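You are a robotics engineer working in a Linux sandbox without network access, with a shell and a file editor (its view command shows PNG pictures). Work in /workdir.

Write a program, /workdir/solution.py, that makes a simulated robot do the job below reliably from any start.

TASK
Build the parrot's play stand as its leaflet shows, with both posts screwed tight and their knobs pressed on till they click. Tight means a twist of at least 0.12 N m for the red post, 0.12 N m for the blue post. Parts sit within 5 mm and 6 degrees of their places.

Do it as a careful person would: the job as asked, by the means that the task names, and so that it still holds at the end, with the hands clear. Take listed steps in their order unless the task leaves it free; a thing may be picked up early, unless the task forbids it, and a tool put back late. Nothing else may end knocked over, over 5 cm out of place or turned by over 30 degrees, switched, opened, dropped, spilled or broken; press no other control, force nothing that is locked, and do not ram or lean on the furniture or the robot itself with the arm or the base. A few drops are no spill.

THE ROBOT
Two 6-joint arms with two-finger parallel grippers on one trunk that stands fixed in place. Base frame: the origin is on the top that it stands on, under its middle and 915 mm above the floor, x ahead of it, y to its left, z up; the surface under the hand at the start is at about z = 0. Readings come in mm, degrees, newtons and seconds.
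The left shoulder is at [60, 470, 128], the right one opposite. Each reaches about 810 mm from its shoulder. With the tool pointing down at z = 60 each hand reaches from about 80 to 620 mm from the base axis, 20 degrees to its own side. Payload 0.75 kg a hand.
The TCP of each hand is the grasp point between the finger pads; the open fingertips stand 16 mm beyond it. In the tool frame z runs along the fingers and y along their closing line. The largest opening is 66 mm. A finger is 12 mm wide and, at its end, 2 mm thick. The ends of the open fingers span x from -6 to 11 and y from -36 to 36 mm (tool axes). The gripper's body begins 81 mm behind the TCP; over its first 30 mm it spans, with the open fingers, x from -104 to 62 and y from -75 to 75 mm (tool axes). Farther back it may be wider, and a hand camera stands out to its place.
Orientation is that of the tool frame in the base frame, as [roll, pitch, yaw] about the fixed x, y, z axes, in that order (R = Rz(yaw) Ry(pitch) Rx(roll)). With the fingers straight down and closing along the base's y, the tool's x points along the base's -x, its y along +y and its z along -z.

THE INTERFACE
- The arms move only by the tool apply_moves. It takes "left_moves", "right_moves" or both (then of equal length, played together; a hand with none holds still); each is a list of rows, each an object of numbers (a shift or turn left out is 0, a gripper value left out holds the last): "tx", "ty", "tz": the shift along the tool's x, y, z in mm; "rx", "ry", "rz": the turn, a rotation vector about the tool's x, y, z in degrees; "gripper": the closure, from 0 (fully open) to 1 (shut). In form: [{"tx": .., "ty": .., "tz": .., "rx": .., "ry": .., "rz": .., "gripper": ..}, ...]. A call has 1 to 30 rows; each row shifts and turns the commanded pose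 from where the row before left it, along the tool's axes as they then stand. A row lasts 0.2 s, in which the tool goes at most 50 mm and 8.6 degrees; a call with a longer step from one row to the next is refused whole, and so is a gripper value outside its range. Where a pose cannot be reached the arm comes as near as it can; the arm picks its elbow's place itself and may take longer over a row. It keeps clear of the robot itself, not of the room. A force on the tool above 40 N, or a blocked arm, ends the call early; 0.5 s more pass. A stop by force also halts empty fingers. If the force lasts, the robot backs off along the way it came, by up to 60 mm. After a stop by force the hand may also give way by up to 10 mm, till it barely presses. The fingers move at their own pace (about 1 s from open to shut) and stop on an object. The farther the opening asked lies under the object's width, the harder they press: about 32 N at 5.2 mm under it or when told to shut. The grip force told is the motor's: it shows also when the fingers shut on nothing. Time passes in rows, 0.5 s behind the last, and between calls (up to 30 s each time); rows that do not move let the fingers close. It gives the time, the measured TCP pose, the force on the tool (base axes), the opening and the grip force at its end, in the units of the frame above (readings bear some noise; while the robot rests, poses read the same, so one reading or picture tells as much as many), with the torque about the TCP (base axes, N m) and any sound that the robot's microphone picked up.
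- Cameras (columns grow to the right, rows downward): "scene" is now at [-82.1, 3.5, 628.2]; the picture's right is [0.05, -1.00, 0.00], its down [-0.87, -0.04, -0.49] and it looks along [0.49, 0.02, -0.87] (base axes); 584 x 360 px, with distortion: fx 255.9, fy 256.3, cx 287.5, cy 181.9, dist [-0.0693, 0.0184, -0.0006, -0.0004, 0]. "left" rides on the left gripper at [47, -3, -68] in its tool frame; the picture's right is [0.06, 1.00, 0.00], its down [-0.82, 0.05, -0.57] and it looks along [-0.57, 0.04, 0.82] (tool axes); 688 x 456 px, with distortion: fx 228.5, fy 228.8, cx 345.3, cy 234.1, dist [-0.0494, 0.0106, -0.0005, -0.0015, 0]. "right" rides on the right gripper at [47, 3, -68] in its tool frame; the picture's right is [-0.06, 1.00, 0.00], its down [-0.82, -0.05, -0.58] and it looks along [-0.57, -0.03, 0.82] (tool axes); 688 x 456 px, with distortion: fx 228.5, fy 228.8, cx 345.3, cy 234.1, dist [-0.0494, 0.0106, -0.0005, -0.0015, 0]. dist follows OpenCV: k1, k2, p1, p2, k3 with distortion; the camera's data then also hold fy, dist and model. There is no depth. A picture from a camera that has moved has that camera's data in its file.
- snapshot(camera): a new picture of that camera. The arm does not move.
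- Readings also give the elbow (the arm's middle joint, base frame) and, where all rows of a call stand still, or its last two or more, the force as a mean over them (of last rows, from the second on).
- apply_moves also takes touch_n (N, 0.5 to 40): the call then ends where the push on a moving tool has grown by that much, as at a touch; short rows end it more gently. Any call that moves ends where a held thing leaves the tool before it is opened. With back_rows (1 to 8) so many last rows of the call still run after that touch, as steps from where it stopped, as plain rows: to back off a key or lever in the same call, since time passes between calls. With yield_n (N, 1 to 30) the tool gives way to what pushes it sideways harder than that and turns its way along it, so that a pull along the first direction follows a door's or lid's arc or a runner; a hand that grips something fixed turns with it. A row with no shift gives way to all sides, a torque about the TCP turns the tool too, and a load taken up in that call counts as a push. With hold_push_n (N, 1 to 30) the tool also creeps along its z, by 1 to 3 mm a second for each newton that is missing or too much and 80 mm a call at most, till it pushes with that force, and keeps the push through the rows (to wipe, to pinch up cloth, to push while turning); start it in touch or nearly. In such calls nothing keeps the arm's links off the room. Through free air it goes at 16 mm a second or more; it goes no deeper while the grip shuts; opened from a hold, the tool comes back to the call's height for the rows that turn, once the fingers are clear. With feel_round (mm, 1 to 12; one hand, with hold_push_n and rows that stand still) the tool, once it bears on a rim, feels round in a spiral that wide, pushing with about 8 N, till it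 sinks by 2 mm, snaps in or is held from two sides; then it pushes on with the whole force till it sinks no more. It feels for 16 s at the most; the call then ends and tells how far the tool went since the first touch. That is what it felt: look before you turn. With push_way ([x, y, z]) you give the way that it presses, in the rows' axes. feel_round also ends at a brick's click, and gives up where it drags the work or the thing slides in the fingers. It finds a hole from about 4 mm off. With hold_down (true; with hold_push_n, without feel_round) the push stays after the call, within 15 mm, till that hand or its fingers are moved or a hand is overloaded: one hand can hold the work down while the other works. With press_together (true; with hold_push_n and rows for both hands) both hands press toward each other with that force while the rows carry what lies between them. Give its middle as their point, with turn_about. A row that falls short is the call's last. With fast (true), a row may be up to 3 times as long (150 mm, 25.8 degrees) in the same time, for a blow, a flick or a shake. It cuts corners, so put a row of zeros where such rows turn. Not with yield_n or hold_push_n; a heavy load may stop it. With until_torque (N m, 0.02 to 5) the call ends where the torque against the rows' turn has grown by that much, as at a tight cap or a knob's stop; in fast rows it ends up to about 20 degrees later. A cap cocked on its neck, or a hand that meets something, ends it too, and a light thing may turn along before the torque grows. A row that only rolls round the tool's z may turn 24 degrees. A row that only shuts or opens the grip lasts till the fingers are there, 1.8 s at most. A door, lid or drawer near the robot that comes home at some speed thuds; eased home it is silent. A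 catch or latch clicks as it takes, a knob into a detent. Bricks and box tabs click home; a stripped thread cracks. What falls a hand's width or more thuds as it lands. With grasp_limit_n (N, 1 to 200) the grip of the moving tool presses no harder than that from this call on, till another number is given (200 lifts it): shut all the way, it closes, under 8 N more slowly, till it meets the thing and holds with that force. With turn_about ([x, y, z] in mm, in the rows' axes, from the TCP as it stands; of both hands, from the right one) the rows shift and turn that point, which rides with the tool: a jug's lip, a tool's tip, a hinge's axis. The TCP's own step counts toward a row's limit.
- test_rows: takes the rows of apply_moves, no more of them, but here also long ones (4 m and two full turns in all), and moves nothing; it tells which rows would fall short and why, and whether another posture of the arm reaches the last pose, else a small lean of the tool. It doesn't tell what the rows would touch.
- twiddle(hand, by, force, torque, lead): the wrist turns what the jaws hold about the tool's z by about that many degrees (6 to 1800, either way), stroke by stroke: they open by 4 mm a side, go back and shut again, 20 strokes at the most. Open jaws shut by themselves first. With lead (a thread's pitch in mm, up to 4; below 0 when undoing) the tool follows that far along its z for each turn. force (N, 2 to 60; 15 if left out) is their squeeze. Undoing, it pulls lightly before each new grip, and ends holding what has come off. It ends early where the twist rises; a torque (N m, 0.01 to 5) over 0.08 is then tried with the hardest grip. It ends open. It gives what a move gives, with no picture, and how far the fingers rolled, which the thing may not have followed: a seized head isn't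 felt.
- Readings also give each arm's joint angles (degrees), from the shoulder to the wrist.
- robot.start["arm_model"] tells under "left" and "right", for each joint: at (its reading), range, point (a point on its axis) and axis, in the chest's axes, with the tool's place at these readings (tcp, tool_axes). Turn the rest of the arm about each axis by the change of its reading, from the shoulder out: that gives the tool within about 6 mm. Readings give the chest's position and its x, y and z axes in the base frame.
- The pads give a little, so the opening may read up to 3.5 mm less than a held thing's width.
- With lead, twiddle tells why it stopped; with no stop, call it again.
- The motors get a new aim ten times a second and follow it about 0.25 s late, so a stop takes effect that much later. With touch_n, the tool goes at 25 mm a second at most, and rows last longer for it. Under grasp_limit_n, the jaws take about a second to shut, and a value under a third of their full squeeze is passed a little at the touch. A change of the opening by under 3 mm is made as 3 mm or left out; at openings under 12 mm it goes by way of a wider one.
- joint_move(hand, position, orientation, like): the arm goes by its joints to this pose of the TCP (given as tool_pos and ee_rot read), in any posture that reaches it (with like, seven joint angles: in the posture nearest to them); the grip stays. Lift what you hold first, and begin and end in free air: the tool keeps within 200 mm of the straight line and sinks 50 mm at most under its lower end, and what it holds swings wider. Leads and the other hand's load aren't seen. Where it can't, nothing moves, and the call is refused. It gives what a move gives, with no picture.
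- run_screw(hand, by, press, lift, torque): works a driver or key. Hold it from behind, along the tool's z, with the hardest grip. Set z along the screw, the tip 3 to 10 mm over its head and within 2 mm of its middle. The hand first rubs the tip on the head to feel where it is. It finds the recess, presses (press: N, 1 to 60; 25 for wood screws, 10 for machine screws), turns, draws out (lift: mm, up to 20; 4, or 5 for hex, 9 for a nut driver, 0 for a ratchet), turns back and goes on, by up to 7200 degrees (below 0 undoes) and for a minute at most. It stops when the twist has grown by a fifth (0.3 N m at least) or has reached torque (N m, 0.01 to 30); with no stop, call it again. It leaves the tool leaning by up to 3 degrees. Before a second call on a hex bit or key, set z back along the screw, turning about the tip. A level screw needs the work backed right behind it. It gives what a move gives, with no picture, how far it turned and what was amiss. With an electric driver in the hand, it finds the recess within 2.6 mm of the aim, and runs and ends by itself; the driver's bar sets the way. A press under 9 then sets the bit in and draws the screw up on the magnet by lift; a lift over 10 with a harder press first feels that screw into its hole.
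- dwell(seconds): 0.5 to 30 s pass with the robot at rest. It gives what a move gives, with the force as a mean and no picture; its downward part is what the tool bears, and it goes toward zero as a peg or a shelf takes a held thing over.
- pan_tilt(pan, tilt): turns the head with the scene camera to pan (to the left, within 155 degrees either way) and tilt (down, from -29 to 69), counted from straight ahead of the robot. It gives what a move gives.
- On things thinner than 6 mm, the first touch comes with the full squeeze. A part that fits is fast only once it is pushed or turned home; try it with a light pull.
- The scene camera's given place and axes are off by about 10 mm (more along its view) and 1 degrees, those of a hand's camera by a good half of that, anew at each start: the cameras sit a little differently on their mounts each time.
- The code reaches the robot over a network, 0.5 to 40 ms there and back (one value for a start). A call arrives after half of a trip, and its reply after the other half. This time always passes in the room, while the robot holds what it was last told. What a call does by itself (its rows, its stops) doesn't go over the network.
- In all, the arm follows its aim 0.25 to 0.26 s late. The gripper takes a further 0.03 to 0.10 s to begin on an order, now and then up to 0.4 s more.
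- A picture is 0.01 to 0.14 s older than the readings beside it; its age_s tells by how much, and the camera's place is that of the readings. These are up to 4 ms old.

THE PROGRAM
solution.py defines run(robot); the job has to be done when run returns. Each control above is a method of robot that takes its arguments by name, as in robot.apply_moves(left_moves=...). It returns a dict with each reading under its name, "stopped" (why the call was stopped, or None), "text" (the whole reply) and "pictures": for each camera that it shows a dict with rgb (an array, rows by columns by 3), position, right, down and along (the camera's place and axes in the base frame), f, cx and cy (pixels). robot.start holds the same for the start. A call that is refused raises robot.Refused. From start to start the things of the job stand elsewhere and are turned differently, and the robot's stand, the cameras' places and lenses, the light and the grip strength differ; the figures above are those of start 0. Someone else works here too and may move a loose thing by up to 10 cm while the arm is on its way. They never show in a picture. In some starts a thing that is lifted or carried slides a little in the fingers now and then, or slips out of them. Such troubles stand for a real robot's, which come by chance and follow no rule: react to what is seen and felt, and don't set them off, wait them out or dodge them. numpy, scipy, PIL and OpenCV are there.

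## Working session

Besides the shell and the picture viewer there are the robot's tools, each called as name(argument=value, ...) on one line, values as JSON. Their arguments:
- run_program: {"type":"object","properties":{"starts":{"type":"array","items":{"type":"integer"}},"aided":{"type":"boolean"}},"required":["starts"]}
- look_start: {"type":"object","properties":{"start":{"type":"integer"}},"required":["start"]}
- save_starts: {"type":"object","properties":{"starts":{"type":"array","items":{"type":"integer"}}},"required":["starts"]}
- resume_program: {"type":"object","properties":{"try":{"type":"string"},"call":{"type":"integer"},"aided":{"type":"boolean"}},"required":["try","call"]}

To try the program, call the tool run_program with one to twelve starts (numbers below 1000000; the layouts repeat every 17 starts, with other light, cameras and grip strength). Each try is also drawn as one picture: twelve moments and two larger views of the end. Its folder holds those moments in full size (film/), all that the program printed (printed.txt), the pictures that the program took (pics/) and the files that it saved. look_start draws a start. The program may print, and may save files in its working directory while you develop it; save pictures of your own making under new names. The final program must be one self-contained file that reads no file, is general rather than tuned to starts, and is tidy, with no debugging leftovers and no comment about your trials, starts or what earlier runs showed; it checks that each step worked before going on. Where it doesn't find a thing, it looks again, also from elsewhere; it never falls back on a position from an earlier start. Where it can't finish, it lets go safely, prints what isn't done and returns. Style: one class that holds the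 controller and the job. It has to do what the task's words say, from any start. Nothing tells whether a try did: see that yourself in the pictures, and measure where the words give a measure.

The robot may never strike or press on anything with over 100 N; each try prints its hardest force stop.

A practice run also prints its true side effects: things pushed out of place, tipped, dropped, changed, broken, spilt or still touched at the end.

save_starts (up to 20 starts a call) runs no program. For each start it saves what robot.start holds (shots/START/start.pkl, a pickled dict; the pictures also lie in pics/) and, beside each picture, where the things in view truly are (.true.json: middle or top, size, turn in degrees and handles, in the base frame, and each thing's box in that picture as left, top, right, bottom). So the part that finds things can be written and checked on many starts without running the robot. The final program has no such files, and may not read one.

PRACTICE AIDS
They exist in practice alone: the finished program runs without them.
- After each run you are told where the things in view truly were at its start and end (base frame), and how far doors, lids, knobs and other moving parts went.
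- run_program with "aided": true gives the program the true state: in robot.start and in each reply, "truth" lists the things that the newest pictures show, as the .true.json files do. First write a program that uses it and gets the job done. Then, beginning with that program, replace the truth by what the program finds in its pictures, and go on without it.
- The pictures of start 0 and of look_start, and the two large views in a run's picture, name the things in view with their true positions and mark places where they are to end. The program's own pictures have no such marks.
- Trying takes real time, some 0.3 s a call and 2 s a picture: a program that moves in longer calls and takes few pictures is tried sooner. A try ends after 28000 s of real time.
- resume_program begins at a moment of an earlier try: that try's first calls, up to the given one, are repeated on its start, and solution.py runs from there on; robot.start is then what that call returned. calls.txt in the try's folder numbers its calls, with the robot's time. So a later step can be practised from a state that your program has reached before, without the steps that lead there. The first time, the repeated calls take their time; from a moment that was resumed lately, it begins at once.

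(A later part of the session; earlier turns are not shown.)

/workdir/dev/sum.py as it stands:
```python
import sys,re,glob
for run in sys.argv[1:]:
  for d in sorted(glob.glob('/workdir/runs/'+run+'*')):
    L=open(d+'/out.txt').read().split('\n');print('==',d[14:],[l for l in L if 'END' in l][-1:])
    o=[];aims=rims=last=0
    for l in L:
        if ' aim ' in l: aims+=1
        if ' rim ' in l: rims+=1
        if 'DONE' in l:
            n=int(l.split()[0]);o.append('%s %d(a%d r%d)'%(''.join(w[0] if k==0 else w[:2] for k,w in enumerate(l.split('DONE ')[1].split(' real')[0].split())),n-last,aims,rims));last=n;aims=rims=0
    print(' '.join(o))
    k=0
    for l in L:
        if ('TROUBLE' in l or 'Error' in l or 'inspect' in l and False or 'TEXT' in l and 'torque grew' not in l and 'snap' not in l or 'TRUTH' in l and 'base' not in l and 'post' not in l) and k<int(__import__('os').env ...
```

run_program(starts=[52,53,54,55,56,57,58,59,60,61,62,63], aided=true)

```text
start 52: the program ran to its end; ended at 883 s after 653 calls; force stops 0; side effects: none; picture: runs/050_start52/film.png
truly, at the start (base frame, mm): play stand base middle [267.0, -90.0, 18.0], turned -90.0 degrees; ladder side middle [362.0, -366.0, 72.0], turned 8.0 degrees; ladder side middle [421.0, -357.0, 72.0], turned 8.0 degrees; ladder rung middle [255.0, -327.0, 12.0], turned -82.0 degrees; ladder rung middle [264.0, -387.0, 12.0], turned -82.0 degrees; ladder rung middle [273.0, -446.0, 12.0], turned -82.0 degrees; ladder rung middle [281.0, -505.0, 12.0], turned -82.0 degrees; treat cup middle [182.0, 324.0, 22.0], turned -91.0 degrees; treat cup middle [179.0, 234.0, 22.0], turned -91.0 degrees; yellow chew ring middle [419.0, -479.0, 13.0], turned -82.0 degrees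; green chew ring middle [262.0, 197.0, 13.0], turned -91.0 degrees; perch middle [265.0, 134.0, 14.0], turned -1.0 degrees; red post middle [354.0, 319.0, 111.0], turned -91.0 degrees; red knob middle [267.0, 332.0, 18.0], turned -91.0 degrees; blue post middle [353.0, 244.0, 111.0], turned -91.0 degrees; blue knob middle [265.0, 270.0, 18.0], turned -91.0 degrees
truly, at the end (base frame, mm): play stand base middle [263.0, -92.0, 18.0], turned -91.0 degrees; ladder side middle [234.0, -45.0, 77.0], turned -91.0 degrees; ladder side middle [232.0, -136.0, 77.0], turned -91.0 degrees; ladder rung middle [180.0, -89.0, 52.0], turned -1.0 degrees; ladder rung middle [215.0, -90.0, 80.0], turned -1.0 degrees; ladder rung middle [251.0, -90.0, 108.0], turned -1.0 degrees; ladder rung middle [285.0, -91.0, 136.0], turned -1.0 degrees; treat cup middle [205.0, -193.0, 43.0], turned -151.0 degrees; treat cup middle [211.0, 11.0, 43.0], turned -107.0 degrees; yellow chew ring middle [337.0, 15.0, 34.0], turned -112.0 degrees; green chew ring middle [332.0, -202.0, 34.0], turned 133.0 degrees; perch middle [335.0, -94.0, 195.0], turned -92.0 degrees; red post middle [338.0, 15.0, 115.0], turned -32.0 degrees; red knob middle [338.0, 15.0, 218.0], turned -121.0 degrees; blue post middle [332.0, -201.0, 115.0], turned 148.0 degrees; blue knob middle [332.0, -201.0, 218.0], turned -151.0 degrees
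truly, parts that move: second island drawer slides from 0 (shut) to 400 (open) mm: 0 at the start, 0 to 0 on the way, 0 at the end
The play stand is built.

start 53: the program ran to its end; ended at 1597 s after 1021 calls; force stops 0; side effects: none; picture: runs/050_start53/film.png
truly, at the start (base frame, mm): play stand base middle [267.0, -90.0, 18.0], turned -90.0 degrees; ladder side middle [358.0, -378.0, 72.0], turned 4.0 degrees; ladder side middle [418.0, -373.0, 72.0], turned 4.0 degrees; ladder rung middle [254.0, -332.0, 12.0], turned -86.0 degrees; ladder rung middle [259.0, -391.0, 12.0], turned -86.0 degrees; ladder rung middle [264.0, -451.0, 12.0], turned -86.0 degrees; ladder rung middle [268.0, -511.0, 12.0], turned -86.0 degrees; treat cup middle [168.0, 288.0, 22.0], turned -86.0 degrees; treat cup middle [174.0, 199.0, 22.0], turned -86.0 degrees; yellow chew ring middle [408.0, -494.0, 13.0], turned -86.0 degrees; green chew ring middle [259.0, 169.0, 13.0], turned -86.0 degrees; perch middle [268.0, 107.0, 14.0], turned 4.0 degrees; red post middle [341.0, 299.0, 111.0], turned -86.0 degrees; red knob middle [253.0, 304.0, 18.0], turned -86.0 degrees; blue post middle [346.0, 224.0, 111.0], turned -86.0 degrees; blue knob middle [256.0, 242.0, 18.0], turned -86.0 degrees
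truly, at the end (base frame, mm): play stand base middle [263.0, -89.0, 18.0], turned -91.0 degrees; ladder side middle [233.0, -44.0, 77.0], turned -91.0 degrees; ladder side middle [232.0, -134.0, 77.0], turned -91.0 degrees; ladder rung middle [180.0, -89.0, 52.0], turned 0.0 degrees; ladder rung middle [286.0, -88.0, 136.0], turned 0.0 degrees; ladder rung middle [215.0, -88.0, 80.0], turned 0.0 degrees; ladder rung middle [251.0, -88.0, 108.0], turned -1.0 degrees; treat cup middle [168.0, 288.0, 22.0], turned -86.0 degrees; treat cup middle [197.0, 152.0, 30.0], turned -62.0 degrees; yellow chew ring middle [336.0, 20.0, 34.0], turned -101.0 degrees; green chew ring middle [334.0, -197.0, 34.0], turned 138.0 degrees; perch middle [335.0, -90.0, 195.0], turned 90.0 degrees; red post middle [336.0, 18.0, 115.0], turned 52.0 degrees; red knob middle [336.0, 18.0, 218.0], turned -102.0 degrees; blue post middle [334.0, -198.0, 115.0], turned -97.0 degrees; blue knob middle [334.0, -198.0, 218.0], turned -117.0 degrees
Trouble with the blue knob: the right hand does not get where it should
Trouble with the blue knob: the cup 1 is nowhere to be seen
Trouble with the blue knob: the right hand does not get where it should
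Trouble with the blue knob: the right hand does not get where it should
Trouble with the cup 1: the cup 1 is nowhere to be seen
Trouble with the cup 1: the cup 1 is nowhere to be seen
Trouble with the cup 1: the cup 1 is nowhere to be seen
Trouble with the cup 1: the cup 1 is nowhere to be seen
Trouble with the cup 1: the cup 1 is nowhere to be seen
untimeError('trouble limit')
                           ^^^^^^^^^^^^^^^^^^^^^^^^^^^^^^^^^^^
RuntimeError: trouble limit

start 54: the program ran to its end; ended at 928 s after 686 calls; force stops 0; side effects: none; picture: runs/050_start54/film.png
truly, at the start (base frame, mm): play stand base middle [268.0, -88.0, 18.0], turned -90.0 degrees; ladder side middle [348.0, -375.0, 72.0], turned 2.0 degrees; ladder side middle [408.0, -373.0, 72.0], turned 2.0 degrees; ladder rung middle [246.0, -324.0, 12.0], turned -88.0 degrees; ladder rung middle [248.0, -384.0, 12.0], turned -88.0 degrees; ladder rung middle [250.0, -444.0, 12.0], turned -88.0 degrees; ladder rung middle [252.0, -504.0, 12.0], turned -88.0 degrees; treat cup middle [178.0, 322.0, 22.0], turned -97.0 degrees; treat cup middle [166.0, 233.0, 22.0], turned -97.0 degrees; yellow chew ring middle [392.0, -493.0, 13.0], turned -88.0 degrees; green chew ring middle [244.0, 188.0, 13.0], turned -97.0 degrees; perch middle [241.0, 126.0, 14.0], turned -7.0 degrees; red post middle [349.0, 300.0, 111.0], turned -97.0 degrees; red knob middle [263.0, 321.0, 18.0], turned -97.0 degrees; blue post middle [340.0, 226.0, 111.0], turned -97.0 degrees; blue knob middle [255.0, 260.0, 18.0], turned -97.0 degrees
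truly, at the end (base frame, mm): play stand base middle [265.0, -87.0, 18.0], turned -89.0 degrees; ladder side middle [234.0, -41.0, 77.0], turned -89.0 degrees; ladder side middle [235.0, -132.0, 77.0], turned -89.0 degrees; ladder rung middle [182.0, -87.0, 53.0], turned 1.0 degrees; ladder rung middle [217.0, -88.0, 80.0], turned 1.0 degrees; ladder rung middle [287.0, -87.0, 136.0], turned 1.0 degrees; ladder rung middle [252.0, -86.0, 108.0], turned 0.0 degrees; treat cup middle [209.0, 16.0, 43.0], turned -126.0 degrees; treat cup middle [211.0, -191.0, 43.0], turned -66.0 degrees; yellow chew ring middle [336.0, 23.0, 34.0], turned -127.0 degrees; green chew ring middle [337.0, -193.0, 34.0], turned 125.0 degrees; perch middle [337.0, -86.0, 195.0], turned -90.0 degrees; red post middle [336.0, 22.0, 115.0], turned -51.0 degrees; red knob middle [336.0, 22.0, 218.0], turned -126.0 degrees; blue post middle [337.0, -194.0, 115.0], turned -110.0 degrees; blue knob middle [337.0, -194.0, 218.0], turned -146.0 degrees
Trouble with the yellow ring: the right arm finds no clear way
The play stand is built.

start 55: the program ran to its end; ended at 900 s after 727 calls; force stops 0; side effects: none; picture: runs/050_start55/film.png
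truly, at the start (base frame, mm): play stand base middle [238.0, -112.0, 18.0], turned -3.0 degrees; ladder side middle [349.0, -360.0, 72.0], turned 6.0 degrees; ladder side middle [408.0, -354.0, 72.0], turned 6.0 degrees; ladder rung middle [244.0, -316.0, 12.0], turned -84.0 degrees; ladder rung middle [250.0, -375.0, 12.0], turned -84.0 degrees; ladder rung middle [256.0, -435.0, 12.0], turned -84.0 degrees; ladder rung middle [261.0, -495.0, 12.0], turned -84.0 degrees; treat cup middle [183.0, 290.0, 22.0], turned -89.0 degrees; treat cup middle [185.0, 200.0, 22.0], turned -89.0 degrees; yellow chew ring middle [400.0, -475.0, 13.0], turned -84.0 degrees; green chew ring middle [269.0, 167.0, 13.0], turned -89.0 degrees; perch middle [275.0, 105.0, 14.0], turned 1.0 degrees; red post middle [356.0, 294.0, 111.0], turned -89.0 degrees; red knob middle [268.0, 302.0, 18.0], turned -89.0 degrees; blue post middle [358.0, 219.0, 111.0], turned -89.0 degrees; blue knob middle [269.0, 240.0, 18.0], turned -89.0 degrees
truly, at the end (base frame, mm): play stand base middle [237.0, -115.0, 18.0], turned -3.0 degrees; ladder side middle [190.0, -142.0, 77.0], turned -3.0 degrees; ladder side middle [281.0, -147.0, 77.0], turned -3.0 degrees; ladder rung middle [233.0, -197.0, 52.0], turned -93.0 degrees; ladder rung middle [235.0, -162.0, 80.0], turned -93.0 degrees; ladder rung middle [237.0, -127.0, 108.0], turned -93.0 degrees; ladder rung middle [239.0, -92.0, 136.0], turned -93.0 degrees; treat cup middle [337.0, -176.0, 46.0], turned -77.0 degrees; treat cup middle [132.0, -165.0, 43.0], turned 163.0 degrees; yellow chew ring middle [133.0, -36.0, 34.0], turned -30.0 degrees; green chew ring middle [348.0, -49.0, 34.0], turned -27.0 degrees; perch middle [241.0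, -43.0, 195.0], turned -3.0 degrees; red post middle [133.0, -37.0, 115.0], turned -128.0 degrees; red knob middle [133.0, -37.0, 218.0], turned -122.0 degrees; blue post middle [349.0, -49.0, 115.0], turned -112.0 degrees; blue knob middle [349.0, -49.0, 218.0], turned 28.0 degrees
truly, parts that move: second island drawer slides from 0 (shut) to 400 (open) mm: 0 at the start, 0 to 0 on the way, 0 at the end
Trouble with the blue post: a pose is out of reach
The play stand is built.

start 56: the program ran to its end; ended at 948 s after 677 calls; force stops 0; side effects: none; picture: runs/050_start56/film.png
truly, at the start (base frame, mm): play stand base middle [267.0, -90.0, 18.0], turned -90.0 degrees; ladder side middle [340.0, -383.0, 72.0], turned 0.0 degrees; ladder side middle [400.0, -383.0, 72.0], turned 0.0 degrees; ladder rung middle [240.0, -329.0, 12.0], turned -90.0 degrees; ladder rung middle [240.0, -389.0, 12.0], turned -90.0 degrees; ladder rung middle [240.0, -449.0, 12.0], turned -90.0 degrees; ladder rung middle [240.0, -509.0, 12.0], turned -90.0 degrees; treat cup middle [155.0, 323.0, 22.0], turned -88.0 degrees; treat cup middle [158.0, 233.0, 22.0], turned -88.0 degrees; yellow chew ring middle [380.0, -503.0, 13.0], turned -90.0 degrees; green chew ring middle [243.0, 202.0, 13.0], turned -88.0 degrees; perch middle [251.0, 140.0, 14.0], turned 2.0 degrees; red post middle [328.0, 331.0, 111.0], turned -88.0 degrees; red knob middle [239.0, 337.0, 18.0], turned -88.0 degrees; blue post middle [331.0, 256.0, 111.0], turned -88.0 degrees; blue knob middle [242.0, 275.0, 18.0], turned -88.0 degrees
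truly, at the end (base frame, mm): play stand base middle [265.0, -86.0, 18.0], turned -90.0 degrees; ladder side middle [235.0, -41.0, 77.0], turned -90.0 degrees; ladder side middle [235.0, -131.0, 77.0], turned -90.0 degrees; ladder rung middle [182.0, -86.0, 52.0], turned 0.0 degrees; ladder rung middle [218.0, -86.0, 80.0], turned 0.0 degrees; ladder rung middle [252.0, -87.0, 109.0], turned 0.0 degrees; ladder rung middle [288.0, -85.0, 136.0], turned 0.0 degrees; treat cup middle [211.0, -189.0, 43.0], turned -132.0 degrees; treat cup middle [210.0, 17.0, 43.0], turned -91.0 degrees; yellow chew ring middle [337.0, 23.0, 34.0], turned -128.0 degrees; green chew ring middle [337.0, -192.0, 34.0], turned 138.0 degrees; perch middle [337.0, -86.0, 195.0], turned -89.0 degrees; red post middle [336.0, 22.0, 115.0], turned -24.0 degrees; red knob middle [336.0, 22.0, 218.0], turned -147.0 degrees; blue post middle [337.0, -194.0, 115.0], turned 158.0 degrees; blue knob middle [337.0, -194.0, 218.0], turned -148.0 degrees
The play stand is built.

start 57: the program ran to its end; ended at 944 s after 725 calls; force stops 1, the hardest at 53 N; side effects: none; picture: runs/050_start57/film.png
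truly, at the start (base frame, mm): play stand base middle [267.0, -90.0, 18.0], turned -90.0 degrees; ladder side middle [354.0, -366.0, 72.0], turned 17.0 degrees; ladder side middle [412.0, -349.0, 72.0], turned 17.0 degrees; ladder rung middle [243.0, -344.0, 12.0], turned -73.0 degrees; ladder rung middle [260.0, -401.0, 12.0], turned -73.0 degrees; ladder rung middle [278.0, -458.0, 12.0], turned -73.0 degrees; ladder rung middle [295.0, -516.0, 12.0], turned -73.0 degrees; treat cup middle [159.0, 308.0, 22.0], turned -91.0 degrees; treat cup middle [158.0, 218.0, 22.0], turned -91.0 degrees; yellow chew ring middle [427.0, -469.0, 13.0], turned -73.0 degrees; green chew ring middle [241.0, 182.0, 13.0], turned -91.0 degrees; perch middle [245.0, 120.0, 14.0], turned -1.0 degrees; red post middle [332.0, 306.0, 111.0], turned -91.0 degrees; red knob middle [244.0, 317.0, 18.0], turned -91.0 degrees; blue post middle [331.0, 231.0, 111.0], turned -91.0 degrees; blue knob middle [244.0, 255.0, 18.0], turned -91.0 degrees
truly, at the end (base frame, mm): play stand base middle [265.0, -88.0, 18.0], turned -90.0 degrees; ladder side middle [235.0, -133.0, 77.0], turned -90.0 degrees; ladder side middle [235.0, -42.0, 77.0], turned -90.0 degrees; ladder rung middle [182.0, -87.0, 52.0], turned 0.0 degrees; ladder rung middle [217.0, -88.0, 80.0], turned 0.0 degrees; ladder rung middle [252.0, -89.0, 108.0], turned 0.0 degrees; ladder rung middle [287.0, -90.0, 136.0], turned 0.0 degrees; treat cup middle [210.0, -189.0, 43.0], turned -81.0 degrees; treat cup middle [211.0, 16.0, 43.0], turned -91.0 degrees; yellow chew ring middle [338.0, 19.0, 34.0], turned -106.0 degrees; green chew ring middle [335.0, -196.0, 34.0], turned 133.0 degrees; perch middle [336.0, -88.0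, 195.0], turned -90.0 degrees; red post middle [338.0, 20.0, 115.0], turned -49.0 degrees; red knob middle [338.0, 20.0, 218.0], turned -112.0 degrees; blue post middle [336.0, -196.0, 115.0], turned -106.0 degrees; blue knob middle [336.0, -196.0, 218.0], turned -150.0 degrees
Trouble with the red knob: stopped in row 6 (left hand): the force on the tool passed its limit at 53 N (the readings are from after the stop); the commanded pose is now the measured one
The play stand is built.

start 58: the program ran to its end; ended at 874 s after 652 calls; force stops 0; side effects: none; picture: runs/050_start58/film.png
truly, at the start (base frame, mm): play stand base middle [285.0, -91.0, 18.0], turned -91.0 degrees; ladder side middle [358.0, -364.0, 72.0], turned 0.0 degrees; ladder side middle [418.0, -363.0, 72.0], turned 0.0 degrees; ladder rung middle [258.0, -310.0, 12.0], turned -90.0 degrees; ladder rung middle [258.0, -370.0, 12.0], turned -90.0 degrees; ladder rung middle [258.0, -430.0, 12.0], turned -90.0 degrees; ladder rung middle [258.0, -490.0, 12.0], turned -90.0 degrees; treat cup middle [171.0, 336.0, 22.0], turned -100.0 degrees; treat cup middle [155.0, 247.0, 22.0], turned -100.0 degrees; yellow chew ring middle [398.0, -483.0, 13.0], turned -90.0 degrees; green chew ring middle [231.0, 198.0, 13.0], turned -100.0 degrees; perch middle [225.0, 136.0, 14.0], turned -10.0 degrees; red post middle [341.0, 306.0, 111.0], turned -100.0 degrees; red knob middle [256.0, 331.0, 18.0], turned -100.0 degrees; blue post middle [328.0, 232.0, 111.0], turned -100.0 degrees; blue knob middle [245.0, 270.0, 18.0], turned -100.0 degrees
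truly, at the end (base frame, mm): play stand base middle [281.0, -90.0, 18.0], turned -91.0 degrees; ladder side middle [252.0, -45.0, 77.0], turned -91.0 degrees; ladder side middle [251.0, -135.0, 77.0], turned -91.0 degrees; ladder rung middle [235.0, -90.0, 80.0], turned -1.0 degrees; ladder rung middle [199.0, -89.0, 52.0], turned -1.0 degrees; ladder rung middle [304.0, -92.0, 136.0], turned -1.0 degrees; ladder rung middle [269.0, -89.0, 108.0], turned -1.0 degrees; treat cup middle [226.0, -191.0, 43.0], turned -160.0 degrees; treat cup middle [228.0, 13.0, 43.0], turned -100.0 degrees; yellow chew ring middle [355.0, 18.0, 34.0], turned -133.0 degrees; green chew ring middle [351.0, -199.0, 34.0], turned 124.0 degrees; perch middle [353.0, -92.0, 195.0], turned -91.0 degrees; red post middle [355.0, 16.0, 115.0], turned -34.0 degrees; red knob middle [355.0, 16.0, 218.0], turned -130.0 degrees; blue post middle [351.0, -200.0, 115.0], turned 123.0 degrees; blue knob middle [351.0, -200.0, 218.0], turned -160.0 degrees
The play stand is built.

start 59: the program ran to its end; ended at 959 s after 709 calls; force stops 0; side effects: none; picture: runs/050_start59/film.png
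truly, at the start (base frame, mm): play stand base middle [267.0, -90.0, 18.0], turned -90.0 degrees; ladder side middle [350.0, -372.0, 72.0], turned 4.0 degrees; ladder side middle [410.0, -368.0, 72.0], turned 4.0 degrees; ladder rung middle [246.0, -325.0, 12.0], turned -86.0 degrees; ladder rung middle [250.0, -385.0, 12.0], turned -86.0 degrees; ladder rung middle [254.0, -445.0, 12.0], turned -86.0 degrees; ladder rung middle [258.0, -504.0, 12.0], turned -86.0 degrees; treat cup middle [173.0, 318.0, 22.0], turned -85.0 degrees; treat cup middle [180.0, 228.0, 22.0], turned -85.0 degrees; yellow chew ring middle [397.0, -489.0, 13.0], turned -86.0 degrees; green chew ring middle [265.0, 200.0, 13.0], turned -85.0 degrees; perch middle [275.0, 138.0, 14.0], turned 5.0 degrees; red post middle [345.0, 332.0, 111.0], turned -85.0 degrees; red knob middle [256.0, 335.0, 18.0], turned -85.0 degrees; blue post middle [351.0, 257.0, 111.0], turned -85.0 degrees; blue knob middle [261.0, 273.0, 18.0], turned -85.0 degrees
truly, at the end (base frame, mm): play stand base middle [265.0, -87.0, 18.0], turned -90.0 degrees; ladder side middle [235.0, -132.0, 77.0], turned -90.0 degrees; ladder side middle [235.0, -42.0, 77.0], turned -90.0 degrees; ladder rung middle [182.0, -86.0, 52.0], turned 0.0 degrees; ladder rung middle [218.0, -87.0, 80.0], turned 0.0 degrees; ladder rung middle [253.0, -86.0, 108.0], turned 0.0 degrees; ladder rung middle [288.0, -86.0, 136.0], turned 0.0 degrees; treat cup middle [210.0, -190.0, 43.0], turned -115.0 degrees; treat cup middle [210.0, 17.0, 43.0], turned -101.0 degrees; yellow chew ring middle [338.0, 22.0, 34.0], turned -128.0 degrees; green chew ring middle [337.0, -194.0, 34.0], turned -175.0 degrees; perch middle [337.0, -86.0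, 195.0], turned -90.0 degrees; red post middle [337.0, 21.0, 115.0], turned -22.0 degrees; red knob middle [337.0, 21.0, 218.0], turned -115.0 degrees; blue post middle [337.0, -195.0, 115.0], turned 154.0 degrees; blue knob middle [337.0, -195.0, 218.0], turned -146.0 degrees
truly, parts that move: second island drawer slides from 0 (shut) to 400 (open) mm: 0 at the start, 0 to 0 on the way, 0 at the end
Trouble with the yellow ring: the right arm finds no clear way
The play stand is built.

start 60: the program ran to its end; ended at 1149 s after 865 calls; force stops 1, the hardest at 40 N; side effects: none; picture: runs/050_start60/film.png
truly, at the start (base frame, mm): play stand base middle [267.0, -90.0, 18.0], turned -90.0 degrees; ladder side middle [342.0, -345.0, 72.0], turned -1.0 degrees; ladder side middle [402.0, -347.0, 72.0], turned -1.0 degrees; ladder rung middle [244.0, -289.0, 12.0], turned -91.0 degrees; ladder rung middle [242.0, -349.0, 12.0], turned -91.0 degrees; ladder rung middle [241.0, -409.0, 12.0], turned -91.0 degrees; ladder rung middle [239.0, -469.0, 12.0], turned -91.0 degrees; treat cup middle [172.0, 305.0, 22.0], turned -90.0 degrees; treat cup middle [172.0, 215.0, 22.0], turned -90.0 degrees; yellow chew ring middle [380.0, -466.0, 13.0], turned -91.0 degrees; green chew ring middle [255.0, 180.0, 13.0], turned -90.0 degrees; perch middle [260.0, 118.0, 14.0], turned 0.0 degrees; red post middle [345.0, 306.0, 111.0], turned -90.0 degrees; red knob middle [257.0, 315.0, 18.0], turned -90.0 degrees; blue post middle [345.0, 231.0, 111.0], turned -90.0 degrees; blue knob middle [257.0, 253.0, 18.0], turned -90.0 degrees
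truly, at the end (base frame, mm): play stand base middle [260.0, -89.0, 18.0], turned -90.0 degrees; ladder side middle [230.0, -44.0, 77.0], turned -90.0 degrees; ladder side middle [230.0, -134.0, 77.0], turned -90.0 degrees; ladder rung middle [178.0, -89.0, 52.0], turned 0.0 degrees; ladder rung middle [213.0, -89.0, 80.0], turned 0.0 degrees; ladder rung middle [283.0, -89.0, 136.0], turned 0.0 degrees; ladder rung middle [248.0, -89.0, 108.0], turned 0.0 degrees; treat cup middle [206.0, -191.0, 43.0], turned -135.0 degrees; treat cup middle [205.0, 14.0, 46.0], turned -105.0 degrees; yellow chew ring middle [332.0, 20.0, 34.0], turned -132.0 degrees; green chew ring middle [331.0, -198.0, 34.0], turned 156.0 degrees; perch middle [331.0, -90.0, 195.0], turned -90.0 degrees; red post middle [333.0, 19.0, 115.0], turned -36.0 degrees; red knob middle [333.0, 19.0, 218.0], turned -105.0 degrees; blue post middle [331.0, -197.0, 115.0], turned -106.0 degrees; blue knob middle [331.0, -197.0, 218.0], turned -150.0 degrees
truly, parts that move: second island drawer slides from 0 (shut) to 400 (open) mm: 0 at the start, 0 to 0 on the way, 0 at the end
Trouble with the green ring: the green ring has turned too far in the fingers
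Trouble with the green ring: stopped in row 9 (right hand): the force on the tool passed its limit at 40 N (the readings are from after the stop); the commanded pose is now the measured one
Trouble with the green ring: the green ring has not stayed in its place
The play stand is built.

start 61: the program ran to its end; ended at 915 s after 670 calls; force stops 0; side effects: none; picture: runs/050_start61/film.png
truly, at the start (base frame, mm): play stand base middle [261.0, -89.0, 18.0], turned -89.0 degrees; ladder side middle [364.0, -372.0, 72.0], turned -7.0 degrees; ladder side middle [424.0, -380.0, 72.0], turned -7.0 degrees; ladder rung middle [272.0, -306.0, 12.0], turned -97.0 degrees; ladder rung middle [264.0, -365.0, 12.0], turned -97.0 degrees; ladder rung middle [257.0, -425.0, 12.0], turned -97.0 degrees; ladder rung middle [249.0, -485.0, 12.0], turned -97.0 degrees; treat cup middle [190.0, 316.0, 22.0], turned -97.0 degrees; treat cup middle [179.0, 226.0, 22.0], turned -97.0 degrees; yellow chew ring middle [389.0, -497.0, 13.0], turned -97.0 degrees; green chew ring middle [257.0, 181.0, 13.0], turned -97.0 degrees; perch middle [254.0, 119.0, 14.0], turned -7.0 degrees; red post middle [362.0, 294.0, 111.0], turned -97.0 degrees; red knob middle [276.0, 315.0, 18.0], turned -97.0 degrees; blue post middle [353.0, 220.0, 111.0], turned -97.0 degrees; blue knob middle [268.0, 253.0, 18.0], turned -97.0 degrees
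truly, at the end (base frame, mm): play stand base middle [256.0, -84.0, 18.0], turned -89.0 degrees; ladder side middle [225.0, -40.0, 77.0], turned -89.0 degrees; ladder side middle [227.0, -130.0, 77.0], turned -89.0 degrees; ladder rung middle [174.0, -86.0, 52.0], turned 1.0 degrees; ladder rung middle [209.0, -86.0, 80.0], turned 1.0 degrees; ladder rung middle [279.0, -83.0, 136.0], turned 1.0 degrees; ladder rung middle [244.0, -84.0, 108.0], turned 1.0 degrees; treat cup middle [203.0, -188.0, 43.0], turned -134.0 degrees; treat cup middle [201.0, 18.0, 43.0], turned -112.0 degrees; yellow chew ring middle [326.0, 26.0, 34.0], turned -140.0 degrees; green chew ring middle [331.0, -192.0, 34.0], turned 110.0 degrees; perch middle [329.0, -83.0, 195.0], turned -89.0 degrees; red post middle [326.0, 25.0, 115.0], turned -116.0 degrees; red knob middle [326.0, 25.0, 218.0], turned -127.0 degrees; blue post middle [330.0, -191.0, 115.0], turned -105.0 degrees; blue knob middle [330.0, -191.0, 218.0], turned -148.0 degrees
truly, parts that move: second island drawer slides from 0 (shut) to 400 (open) mm: 0 at the start, 0 to 0 on the way, 0 at the end
The play stand is built.

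start 62: the program ran to its end; ended at 885 s after 657 calls; force stops 0; side effects: none; picture: runs/050_start62/film.png
truly, at the start (base frame, mm): play stand base middle [267.0, -91.0, 18.0], turned -89.0 degrees; ladder side middle [355.0, -372.0, 72.0], turned 4.0 degrees; ladder side middle [415.0, -368.0, 72.0], turned 4.0 degrees; ladder rung middle [252.0, -326.0, 12.0], turned -86.0 degrees; ladder rung middle [256.0, -386.0, 12.0], turned -86.0 degrees; ladder rung middle [261.0, -446.0, 12.0], turned -86.0 degrees; ladder rung middle [265.0, -505.0, 12.0], turned -86.0 degrees; treat cup middle [197.0, 327.0, 22.0], turned -93.0 degrees; treat cup middle [193.0, 237.0, 22.0], turned -93.0 degrees; yellow chew ring middle [404.0, -489.0, 13.0], turned -86.0 degrees; green chew ring middle [275.0, 199.0, 13.0], turned -93.0 degrees; perch middle [277.0, 136.0, 14.0], turned -3.0 degrees; red post middle [370.0, 319.0, 111.0], turned -93.0 degrees; red knob middle [283.0, 333.0, 18.0], turned -93.0 degrees; blue post middle [367.0, 244.0, 111.0], turned -93.0 degrees; blue knob middle [280.0, 271.0, 18.0], turned -93.0 degrees
truly, at the end (base frame, mm): play stand base middle [263.0, -90.0, 18.0], turned -89.0 degrees; ladder side middle [234.0, -136.0, 77.0], turned -89.0 degrees; ladder side middle [232.0, -45.0, 77.0], turned -89.0 degrees; ladder rung middle [180.0, -91.0, 52.0], turned 1.0 degrees; ladder rung middle [216.0, -91.0, 80.0], turned 1.0 degrees; ladder rung middle [251.0, -89.0, 108.0], turned 1.0 degrees; ladder rung middle [285.0, -91.0, 136.0], turned 1.0 degrees; treat cup middle [208.0, 13.0, 43.0], turned -121.0 degrees; treat cup middle [211.0, -191.0, 43.0], turned -62.0 degrees; yellow chew ring middle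 [333.0, 19.0, 34.0], turned -115.0 degrees; green chew ring middle [337.0, -196.0, 34.0], turned 180.0 degrees; perch middle [335.0, -88.0, 195.0], turned -90.0 degrees; red post middle [334.0, 19.0, 115.0], turned -41.0 degrees; red knob middle [334.0, 19.0, 218.0], turned -121.0 degrees; blue post middle [337.0, -197.0, 115.0], turned -122.0 degrees; blue knob middle [337.0, -197.0, 218.0], turned -137.0 degrees
The play stand is built.

start 63: the program ran to its end; ended at 910 s after 692 calls; force stops 0; side effects: none; picture: runs/050_start63/film.png
truly, at the start (base frame, mm): play stand base middle [225.0, -79.0, 18.0], turned 7.0 degrees; ladder side middle [334.0, -352.0, 72.0], turned 9.0 degrees; ladder side middle [393.0, -343.0, 72.0], turned 9.0 degrees; ladder rung middle [227.0, -315.0, 12.0], turned -81.0 degrees; ladder rung middle [236.0, -374.0, 12.0], turned -81.0 degrees; ladder rung middle [246.0, -433.0, 12.0], turned -81.0 degrees; ladder rung middle [256.0, -493.0, 12.0], turned -81.0 degrees; treat cup middle [151.0, 290.0, 22.0], turned -91.0 degrees; treat cup middle [149.0, 200.0, 22.0], turned -91.0 degrees; yellow chew ring middle [393.0, -464.0, 13.0], turned -81.0 degrees; green chew ring middle [232.0, 164.0, 13.0], turned -91.0 degrees; perch middle [235.0, 102.0, 14.0], turned -1.0 degrees; red post middle [324.0, 287.0, 111.0], turned -91.0 degrees; red knob middle [236.0, 299.0, 18.0], turned -91.0 degrees; blue post middle [323.0, 212.0, 111.0], turned -91.0 degrees; blue knob middle [235.0, 237.0, 18.0], turned -91.0 degrees
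truly, at the end (base frame, mm): play stand base middle [225.0, -75.0, 18.0], turned 8.0 degrees; ladder side middle [184.0, -110.0, 77.0], turned 8.0 degrees; ladder side middle [273.0, -98.0, 77.0], turned 8.0 degrees; ladder rung middle [236.0, -157.0, 52.0], turned -82.0 degrees; ladder rung middle [231.0, -122.0, 80.0], turned -82.0 degrees; ladder rung middle [226.0, -87.0, 108.0], turned -82.0 degrees; ladder rung middle [220.0, -52.0, 136.0], turned -82.0 degrees; treat cup middle [130.0, -144.0, 43.0], turned 51.0 degrees; treat cup middle [333.0, -116.0, 43.0], turned 52.0 degrees; yellow chew ring middle [108.0, -18.0, 34.0], turned -29.0 degrees; green chew ring middle [321.0, 11.0, 34.0], turned -58.0 degrees; perch middle [215.0, -4.0, 195.0], turned 8.0 degrees; red post middle [108.0, -18.0, 115.0], turned -152.0 degrees; red knob middle [108.0, -18.0, 218.0], turned -128.0 degrees; blue post middle [321.0, 12.0, 115.0], turned -84.0 degrees; blue knob middle [321.0, 12.0, 218.0], turned -97.0 degrees
Trouble with the green ring: the green ring is not where it was
Trouble with the rung 2: the rung 2 is not where it was
The play stand is built.
```

```bash
cd /workdir && K=7 python3 dev/sum.py 050 | cut -c1-230
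```

```text
== 050_start52 [' 653   882 END real 1791']
rpo 86(a2 r2) bpo 74(a4 r2) yri 47(a4 r3) gri 47(a5 r3) p 35(a2 r3) rkn 39(a2 r2) bkn 63(a3 r2) s1 55(a4 r9) s2 44(a2 r7) r1 24(a2 r2) r2 22(a2 r2) r3 24(a2 r3) r4 21(a2 r2) c1 21(a2 r2) c2 44(a2 r2)
== 050_start53 ['1021  1597 END real 2707']
rpo 96(a3 r3) bpo 75(a2 r2) yri 47(a4 r3) gri 50(a4 r3) p 33(a2 r2) rkn 46(a3 r3) bkn 193(a3 r2) s1 81(a11 r10) s2 67(a7 r8) r1 24(a2 r3) r2 22(a2 r2) r3 24(a3 r2) r4 24(a3 r2)
 222   317    TRUTH treat cup [208. 163.  29.] -78.0 23
 226   320    TRUTH treat cup [207. 154.  30.] -116.0 80
 228   322    TRUTH treat cup [199. 146.  30.] -16.0 80
 230   323    TRUTH treat cup [197. 161.  30.] -42.0 76
 232   325    TRUTH treat cup [201. 165.  30.] -80.0 80
 345   459    TRUTH red knob [336.  18. 218.] -102.0 0
 355   476    TRUTH treat cup [204. 176.  29.] -96.0 82
== 050_start54 [' 686   928 END real 1910']
rpo 90(a3 r3) bpo 82(a4 r2) yri 59(a7 r3) gri 49(a5 r3) p 47(a6 r3) rkn 43(a2 r3) bkn 67(a3 r3) s1 42(a3 r5) s2 59(a4 r9) r1 24(a3 r2) r2 22(a3 r2) r3 23(a2 r2) r4 23(a3 r2) c1 25(a2 r3) c2 24(a3 r2)
 184   274 TROUBLE the right arm finds no clear way
== 050_start55 [' 727   900 END real 1946']
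rpo 88(a2 r2) bpo 90(a3 r3) yri 47(a5 r3) gri 44(a4 r3) p 40(a4 r2) rkn 41(a2 r3) bkn 47(a2 r2) s1 119(a13 r21) s2 39(a2 r5) r1 21(a2 r2) r2 20(a2 r2) r3 26(a4 r2) r4 22(a2 r2) c1 24(a2 r2) c2 52(a3 r2)
  93   141    TEXT apply_moves left hand out of reach, approached as far as the arm can: row 13 (row 13: the arm can't take that pose from this postur
  93   145 TROUBLE a pose is out of reach
== 050_start56 [' 677   948 END real 1955']
rpo 108(a2 r2) bpo 83(a6 r2) yri 50(a5 r3) gri 52(a5 r4) p 29(a1 r2) rkn 45(a3 r3) bkn 62(a3 r3) s1 57(a4 r9) s2 30(a2 r2) r1 24(a2 r2) r2 20(a2 r2) r3 22(a2 r3) r4 23(a2 r2) c1 21(a2 r2) c2 44(a2 r2)
== 050_start57 [' 725   944 END real 1927']
rpo 97(a3 r2) bpo 74(a2 r2) yri 50(a4 r3) gri 50(a6 r3) p 38(a3 r3) rkn 60(a2 r2) bkn 56(a2 r2) s1 42(a3 r5) s2 68(a6 r9) r1 28(a3 r2) r2 27(a2 r3) r3 31(a2 r3) r4 26(a2 r2) c1 25(a2 r3) c2 46(a2 r2)
 100   140    TRUTH red knob [310. 269.  18.] -97.0 0
 314   420    TEXT apply_moves stopped in row 6 (left hand): the force on the tool passed its limit at 53 N (the readings are from after the stop); th
 314   422 TROUBLE stopped in row 6 (left hand): the force on the tool passed its limit at 53 N (the readings are from after the stop); the commanded 
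== 050_start58 [' 652   874 END real 1795']
rpo 101(a4 r3) bpo 67(a2 r2) yri 51(a5 r4) gri 49(a5 r3) p 35(a2 r3) rkn 48(a3 r2) bkn 61(a2 r2) s1 36(a2 r4) s2 39(a3 r4) r1 22(a2 r2) r2 22(a3 r2) r3 21(a2 r2) r4 26(a2 r3) c1 21(a2 r2) c2 46(a3 r2)
== 050_start59 [' 709   960 END real 1975']
rpo 100(a3 r3) bpo 84(a3 r3) yri 52(a4 r3) gri 50(a5 r3) p 38(a3 r3) rkn 46(a3 r2) bkn 72(a5 r2) s1 57(a4 r9) s2 41(a3 r5) r1 22(a2 r2) r2 20(a2 r2) r3 22(a3 r2) r4 27(a3 r3) c1 23(a2 r2) c2 48(a2 r2)
 198   289 TROUBLE the right arm finds no clear way
== 050_start60 [' 865  1149 END real 2421']
rpo 112(a4 r2) bpo 67(a2 r2) yri 48(a5 r3) gri 212(a29 r18) p 37(a4 r2) rkn 46(a2 r4) bkn 63(a3 r2) s1 76(a7 r13) s2 34(a3 r2) r1 22(a2 r2) r2 24(a3 r2) r3 29(a3 r2) r4 25(a3 r2) c1 23(a2 r3) c2 40(a2 r2)
 325   436 TROUBLE the green ring has turned too far in the fingers
 371   488    TEXT apply_moves stopped in row 9 (right hand): the force on the tool passed its limit at 40 N (the readings are from after the stop); t
 372   494 TROUBLE stopped in row 9 (right hand): the force on the tool passed its limit at 40 N (the readings are from after the stop); the commanded
 384   517    TRUTH green chew ring [191. -88.  34.] -134.0 0
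 433   576 TROUBLE the green ring has not stayed in its place
== 050_start61 [' 670   915 END real 1856']
rpo 99(a2 r3) bpo 69(a2 r2) yri 51(a6 r3) gri 50(a5 r4) p 32(a1 r3) rkn 41(a2 r2) bkn 62(a2 r2) s1 58(a5 r9) s2 38(a3 r3) r1 29(a4 r3) r2 20(a2 r2) r3 26(a3 r2) r4 23(a3 r2) c1 21(a2 r2) c2 44(a2 r2)
== 050_start62 [' 657   885 END real 1823']
rpo 91(a3 r2) bpo 82(a3 r3) yri 48(a5 r3) gri 52(a4 r4) p 37(a2 r3) rkn 53(a4 r3) bkn 68(a4 r3) s1 40(a3 r5) s2 40(a2 r5) r1 22(a2 r2) r2 20(a2 r2) r3 20(a2 r2) r4 25(a3 r2) c1 27(a2 r3) c2 25(a2 r2)
 648   863    TRUTH treat cup [ 211. -191.   43.] -62.0 0
== 050_start63 [' 692   910 END real 1892']
rpo 84(a2 r2) bpo 76(a3 r2) yri 52(a5 r4) gri 64(a4 r3) p 33(a3 r3) rkn 53(a5 r3) bkn 46(a3 r3) s1 54(a4 r8) s2 42(a3 r5) r1 21(a2 r2) r2 36(a3 r2) r3 24(a2 r2) r4 26(a2 r2) c1 23(a2 r2) c2 51(a3 r2)
 215   300    TRUTH green chew ring [317. 165.  13.] -95.0 0
 216   303 TROUBLE the green ring is not where it was
 406   538    TRUTH blue knob [322.  12. 218.] -97.0 0
 528   692 TROUBLE the rung 2 is not where it was
 632   810    TRUTH treat cup [ 130. -144.   43.] 51.0 0
```

```bash
cd /workdir && for r in 55 60; do echo == $r; awk '/DONE rung 4/{f=1} f' runs/050_start$r/out.txt | grep -v 'cand\| miss \|scene' | sed 's/ r[1-4]:[0-9/]*//g; s/ [rb][pk]:[0-9/]*//g; s/ [ygs][r12]:[0-9/]*//g' | cut -c1-150 | grep -A12 "CHECKPOINT hover\|inspect"; done | head -120
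```

```text
== 55
 658   803 CHECKPOINT hover real 1786
 659   803   look left [ 0.03  0.12  0.02  0.03  0.01 -0.02] bb:94/53 c1:100/41
 659   803   aim [ 0.34  4.72  0.34  4.72  1.29 -0.95  9.2 ] 4.73
 661   805   look left [-0.4   0.21 -0.61  0.01 -0.01  0.01] bb:94/53 c1:100/41
 661   805   aim [-0.34 -0.25 -0.34 -0.25 -0.27 -0.03  5.9 ] 0.43
 663   806   look left [-0.1  -0.1  -0.08  0.09 -0.03  0.02] bb:92/54 c1:100/41
 663   806 rim [-1.17  1.72 -1.17  1.72  1.32  0.33 -4.  ] -4.0
 665   807   look left [-0.02 -0.03  0.09  0.07 -0.03  0.03] bb:98/53 c1:100/41
 665   807 rim [-0.35 -0.58 -0.35 -0.58 -0.02  0.14 -3.23] -3.23
 668   810   look left [ 0.33 -0.11 -0.27  0.04  0.1  -0.05] bb:95/63 c1:94/69
 668   810 left at [-0.16 -0.61 -0.43  0.34 -1.13  0.01] 0.94 69.0
 668   810 CHECKPOINT DONE cup 1 real 1804
 672   822 hand over 1.37 [ 52. 108.   0.] left
--
 708   873 CHECKPOINT hover real 1906
 709   873   look right [-0.02  0.01 -0.02 -0.02  0.01  0.01] bb:97/108 c2:93/49
 709   873   aim [-2.08 -4.01 -2.08 -4.01  0.32  0.91 13.85] 4.52
 711   874   look right [-0.2  -0.1   0.19  0.03  0.05 -0.04] bb:94/110 c2:91/49
 711   874   aim [-0.86 -0.2  -0.86 -0.2   0.53  1.68  5.2 ] 0.88
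 713   876   look right [ 0.28  0.15  0.31  0.   -0.06  0.02] bb:95/102 c2:93/49
 713   876   aim [-0.58 -0.7  -0.58 -0.7   0.38  0.12  4.82] 0.91
 715   877   look right [-0.15  0.02  0.24  0.   -0.02  0.01] bb:94/100 c2:91/49
 715   877 rim [-0.32 -0.95 -0.32 -0.95 -0.19  0.83 -3.7 ] -3.7
 717   878   look right [ 0.15 -0.01 -0.21 -0.    0.   -0.02] bb:96/104 c2:89/48
 717   878 rim [ 0.7  -0.22  0.7  -0.22 -3.9  -3.72 -2.18] -2.18
 720   881   look right [-0.06  0.08  0.09  0.11  0.01  0.06] bb:90/146 c2:89/69
 720   881 left at [ 1.38 -0.82  0.76 -3.55 -4.49  0.08] 0.9 69.0
--
 726   897 inspect {'base': 0.81, 'red post': 0.94, 'blue post': 0.99, 'red knob': 0.94, 'yellow ring': 0.81, 'green ring': 0.88, 'perch': 0.9, 'side 
 727   900 END real 1946
== 60
 806  1058 CHECKPOINT hover real 2266
 807  1058   look left [-0.15  0.22 -0.43 -0.16 -0.11 -0.  ] bb:48/122 c1:96/51
 807  1058   aim [-2.38  0.74 -2.38  0.74 -1.91 -0.74 13.71] 2.49
 809  1060   look left [-0.26 -0.16 -0.05 -0.01 -0.    0.06] bb:51/119 c1:94/51
 809  1060   aim [-0.04  0.18 -0.04  0.18  0.05 -0.23  4.4 ] 0.19
 811  1062   look left [-0.01  0.19  0.27 -0.05  0.01 -0.01] bb:53/121 c1:90/51
 811  1062 rim [ 0.11 -0.36  0.11 -0.36  0.47 -0.11 -1.99] -1.99
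 813  1066   look left [0.   0.02 0.05 0.01 0.   0.01] bb:58/123 c1:92/51
 813  1066 rim [ 0.12  0.55  0.12  0.55  0.73 -0.2  -4.11] -4.11
 815  1068   look left [ 0.02 -0.06  0.16  0.    0.03  0.  ] bb:49/125 c1:86/51
 815  1068 rim [-0.7  -0.38 -0.7  -0.38  1.25  0.46 -3.14] -3.14
 818  1071   look left [ 0.03 -0.15 -0.03  0.08 -0.02  0.  ] bb:66/177 c1:86/69
 818  1071 left at [-0.37  0.28 -0.47  1.77  0.41 -0.21] 0.87 69.0
--
 848  1123 CHECKPOINT hover real 2383
 849  1123   look right [ 0.03 -0.03 -0.01  0.01 -0.    0.01] bb:92/115 c2:89/47
 849  1123   aim [-0.53 -4.23 -0.53 -4.23 -0.28  0.79 15.69] 4.27
 851  1124   look right [-0.04  0.01  0.3   0.06  0.01  0.02] bb:86/115 c2:95/47
 851  1124   aim [ 0.83  1.19  0.83  1.19 -0.66  1.44  4.53] 1.45
 853  1126   look right [-0.06 -0.07 -0.18 -0.01  0.02  0.03] bb:92/116 c2:93/47
 853  1126 rim [-0.4  -0.91 -0.4  -0.91 -2.12  2.25 -2.64] -2.64
 855  1127   look right [ 0.01  0.05  0.02 -0.01  0.    0.01] bb:84/113 c1:88/20 c2:89/47
 855  1127 rim [ 0.82  0.19  0.82  0.19 -0.69 -0.02 -3.45] -3.45
 858  1130   look right [ 0.02  0.06 -0.23 -0.03 -0.   -0.08] bb:83/168 c1:82/31 c2:73/69
 858  1130 left at [ 0.26  0.32 -0.5  -0.66  1.44 -0.08] 0.74 69.0
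 858  1130 CHECKPOINT DONE cup 2 real 2400
 861  1138   look left [ 0.47  0.48  0.67  0.02 -0.14  0.02] bb:55/252 pp:62/99 c1:80/54 c2:60/28
--
 864  1145 inspect {'base': 0.76, 'red post': 0.92, 'blue post': 0.95, 'red knob': 1.0, 'blue knob': 0.77, 'yellow ring': 0.9, 'perch': 0.79, 'side 1'
 865  1149 END real 2421
```

```bash
cd /workdir; ls; wc -l src/*.py; df -h . | tail -1; ls runs | tail -15
```

```text
dev
pics
runs
shots
solution.py
src
src_035
src_038
src_042
src_044
src_048
src_050
src_old
start0
   114 src/a_geometry.py
   185 src/b_shapes.py
   110 src/c_parts.py
   180 src/d_vision.py
   153 src/e_arm.py
   339 src/f_belief.py
   263 src/g_motion.py
    66 src/h_survey.py
   363 src/i_handling.py
   231 src/j_job.py
  2004 total
/dev/vda        252G   23G   59G  28% /
048_start51
049_start44
049_start46
050_start52
050_start53
050_start54
050_start55
050_start56
050_start57
050_start58
050_start59
050_start60
050_start61
050_start62
050_start63
```

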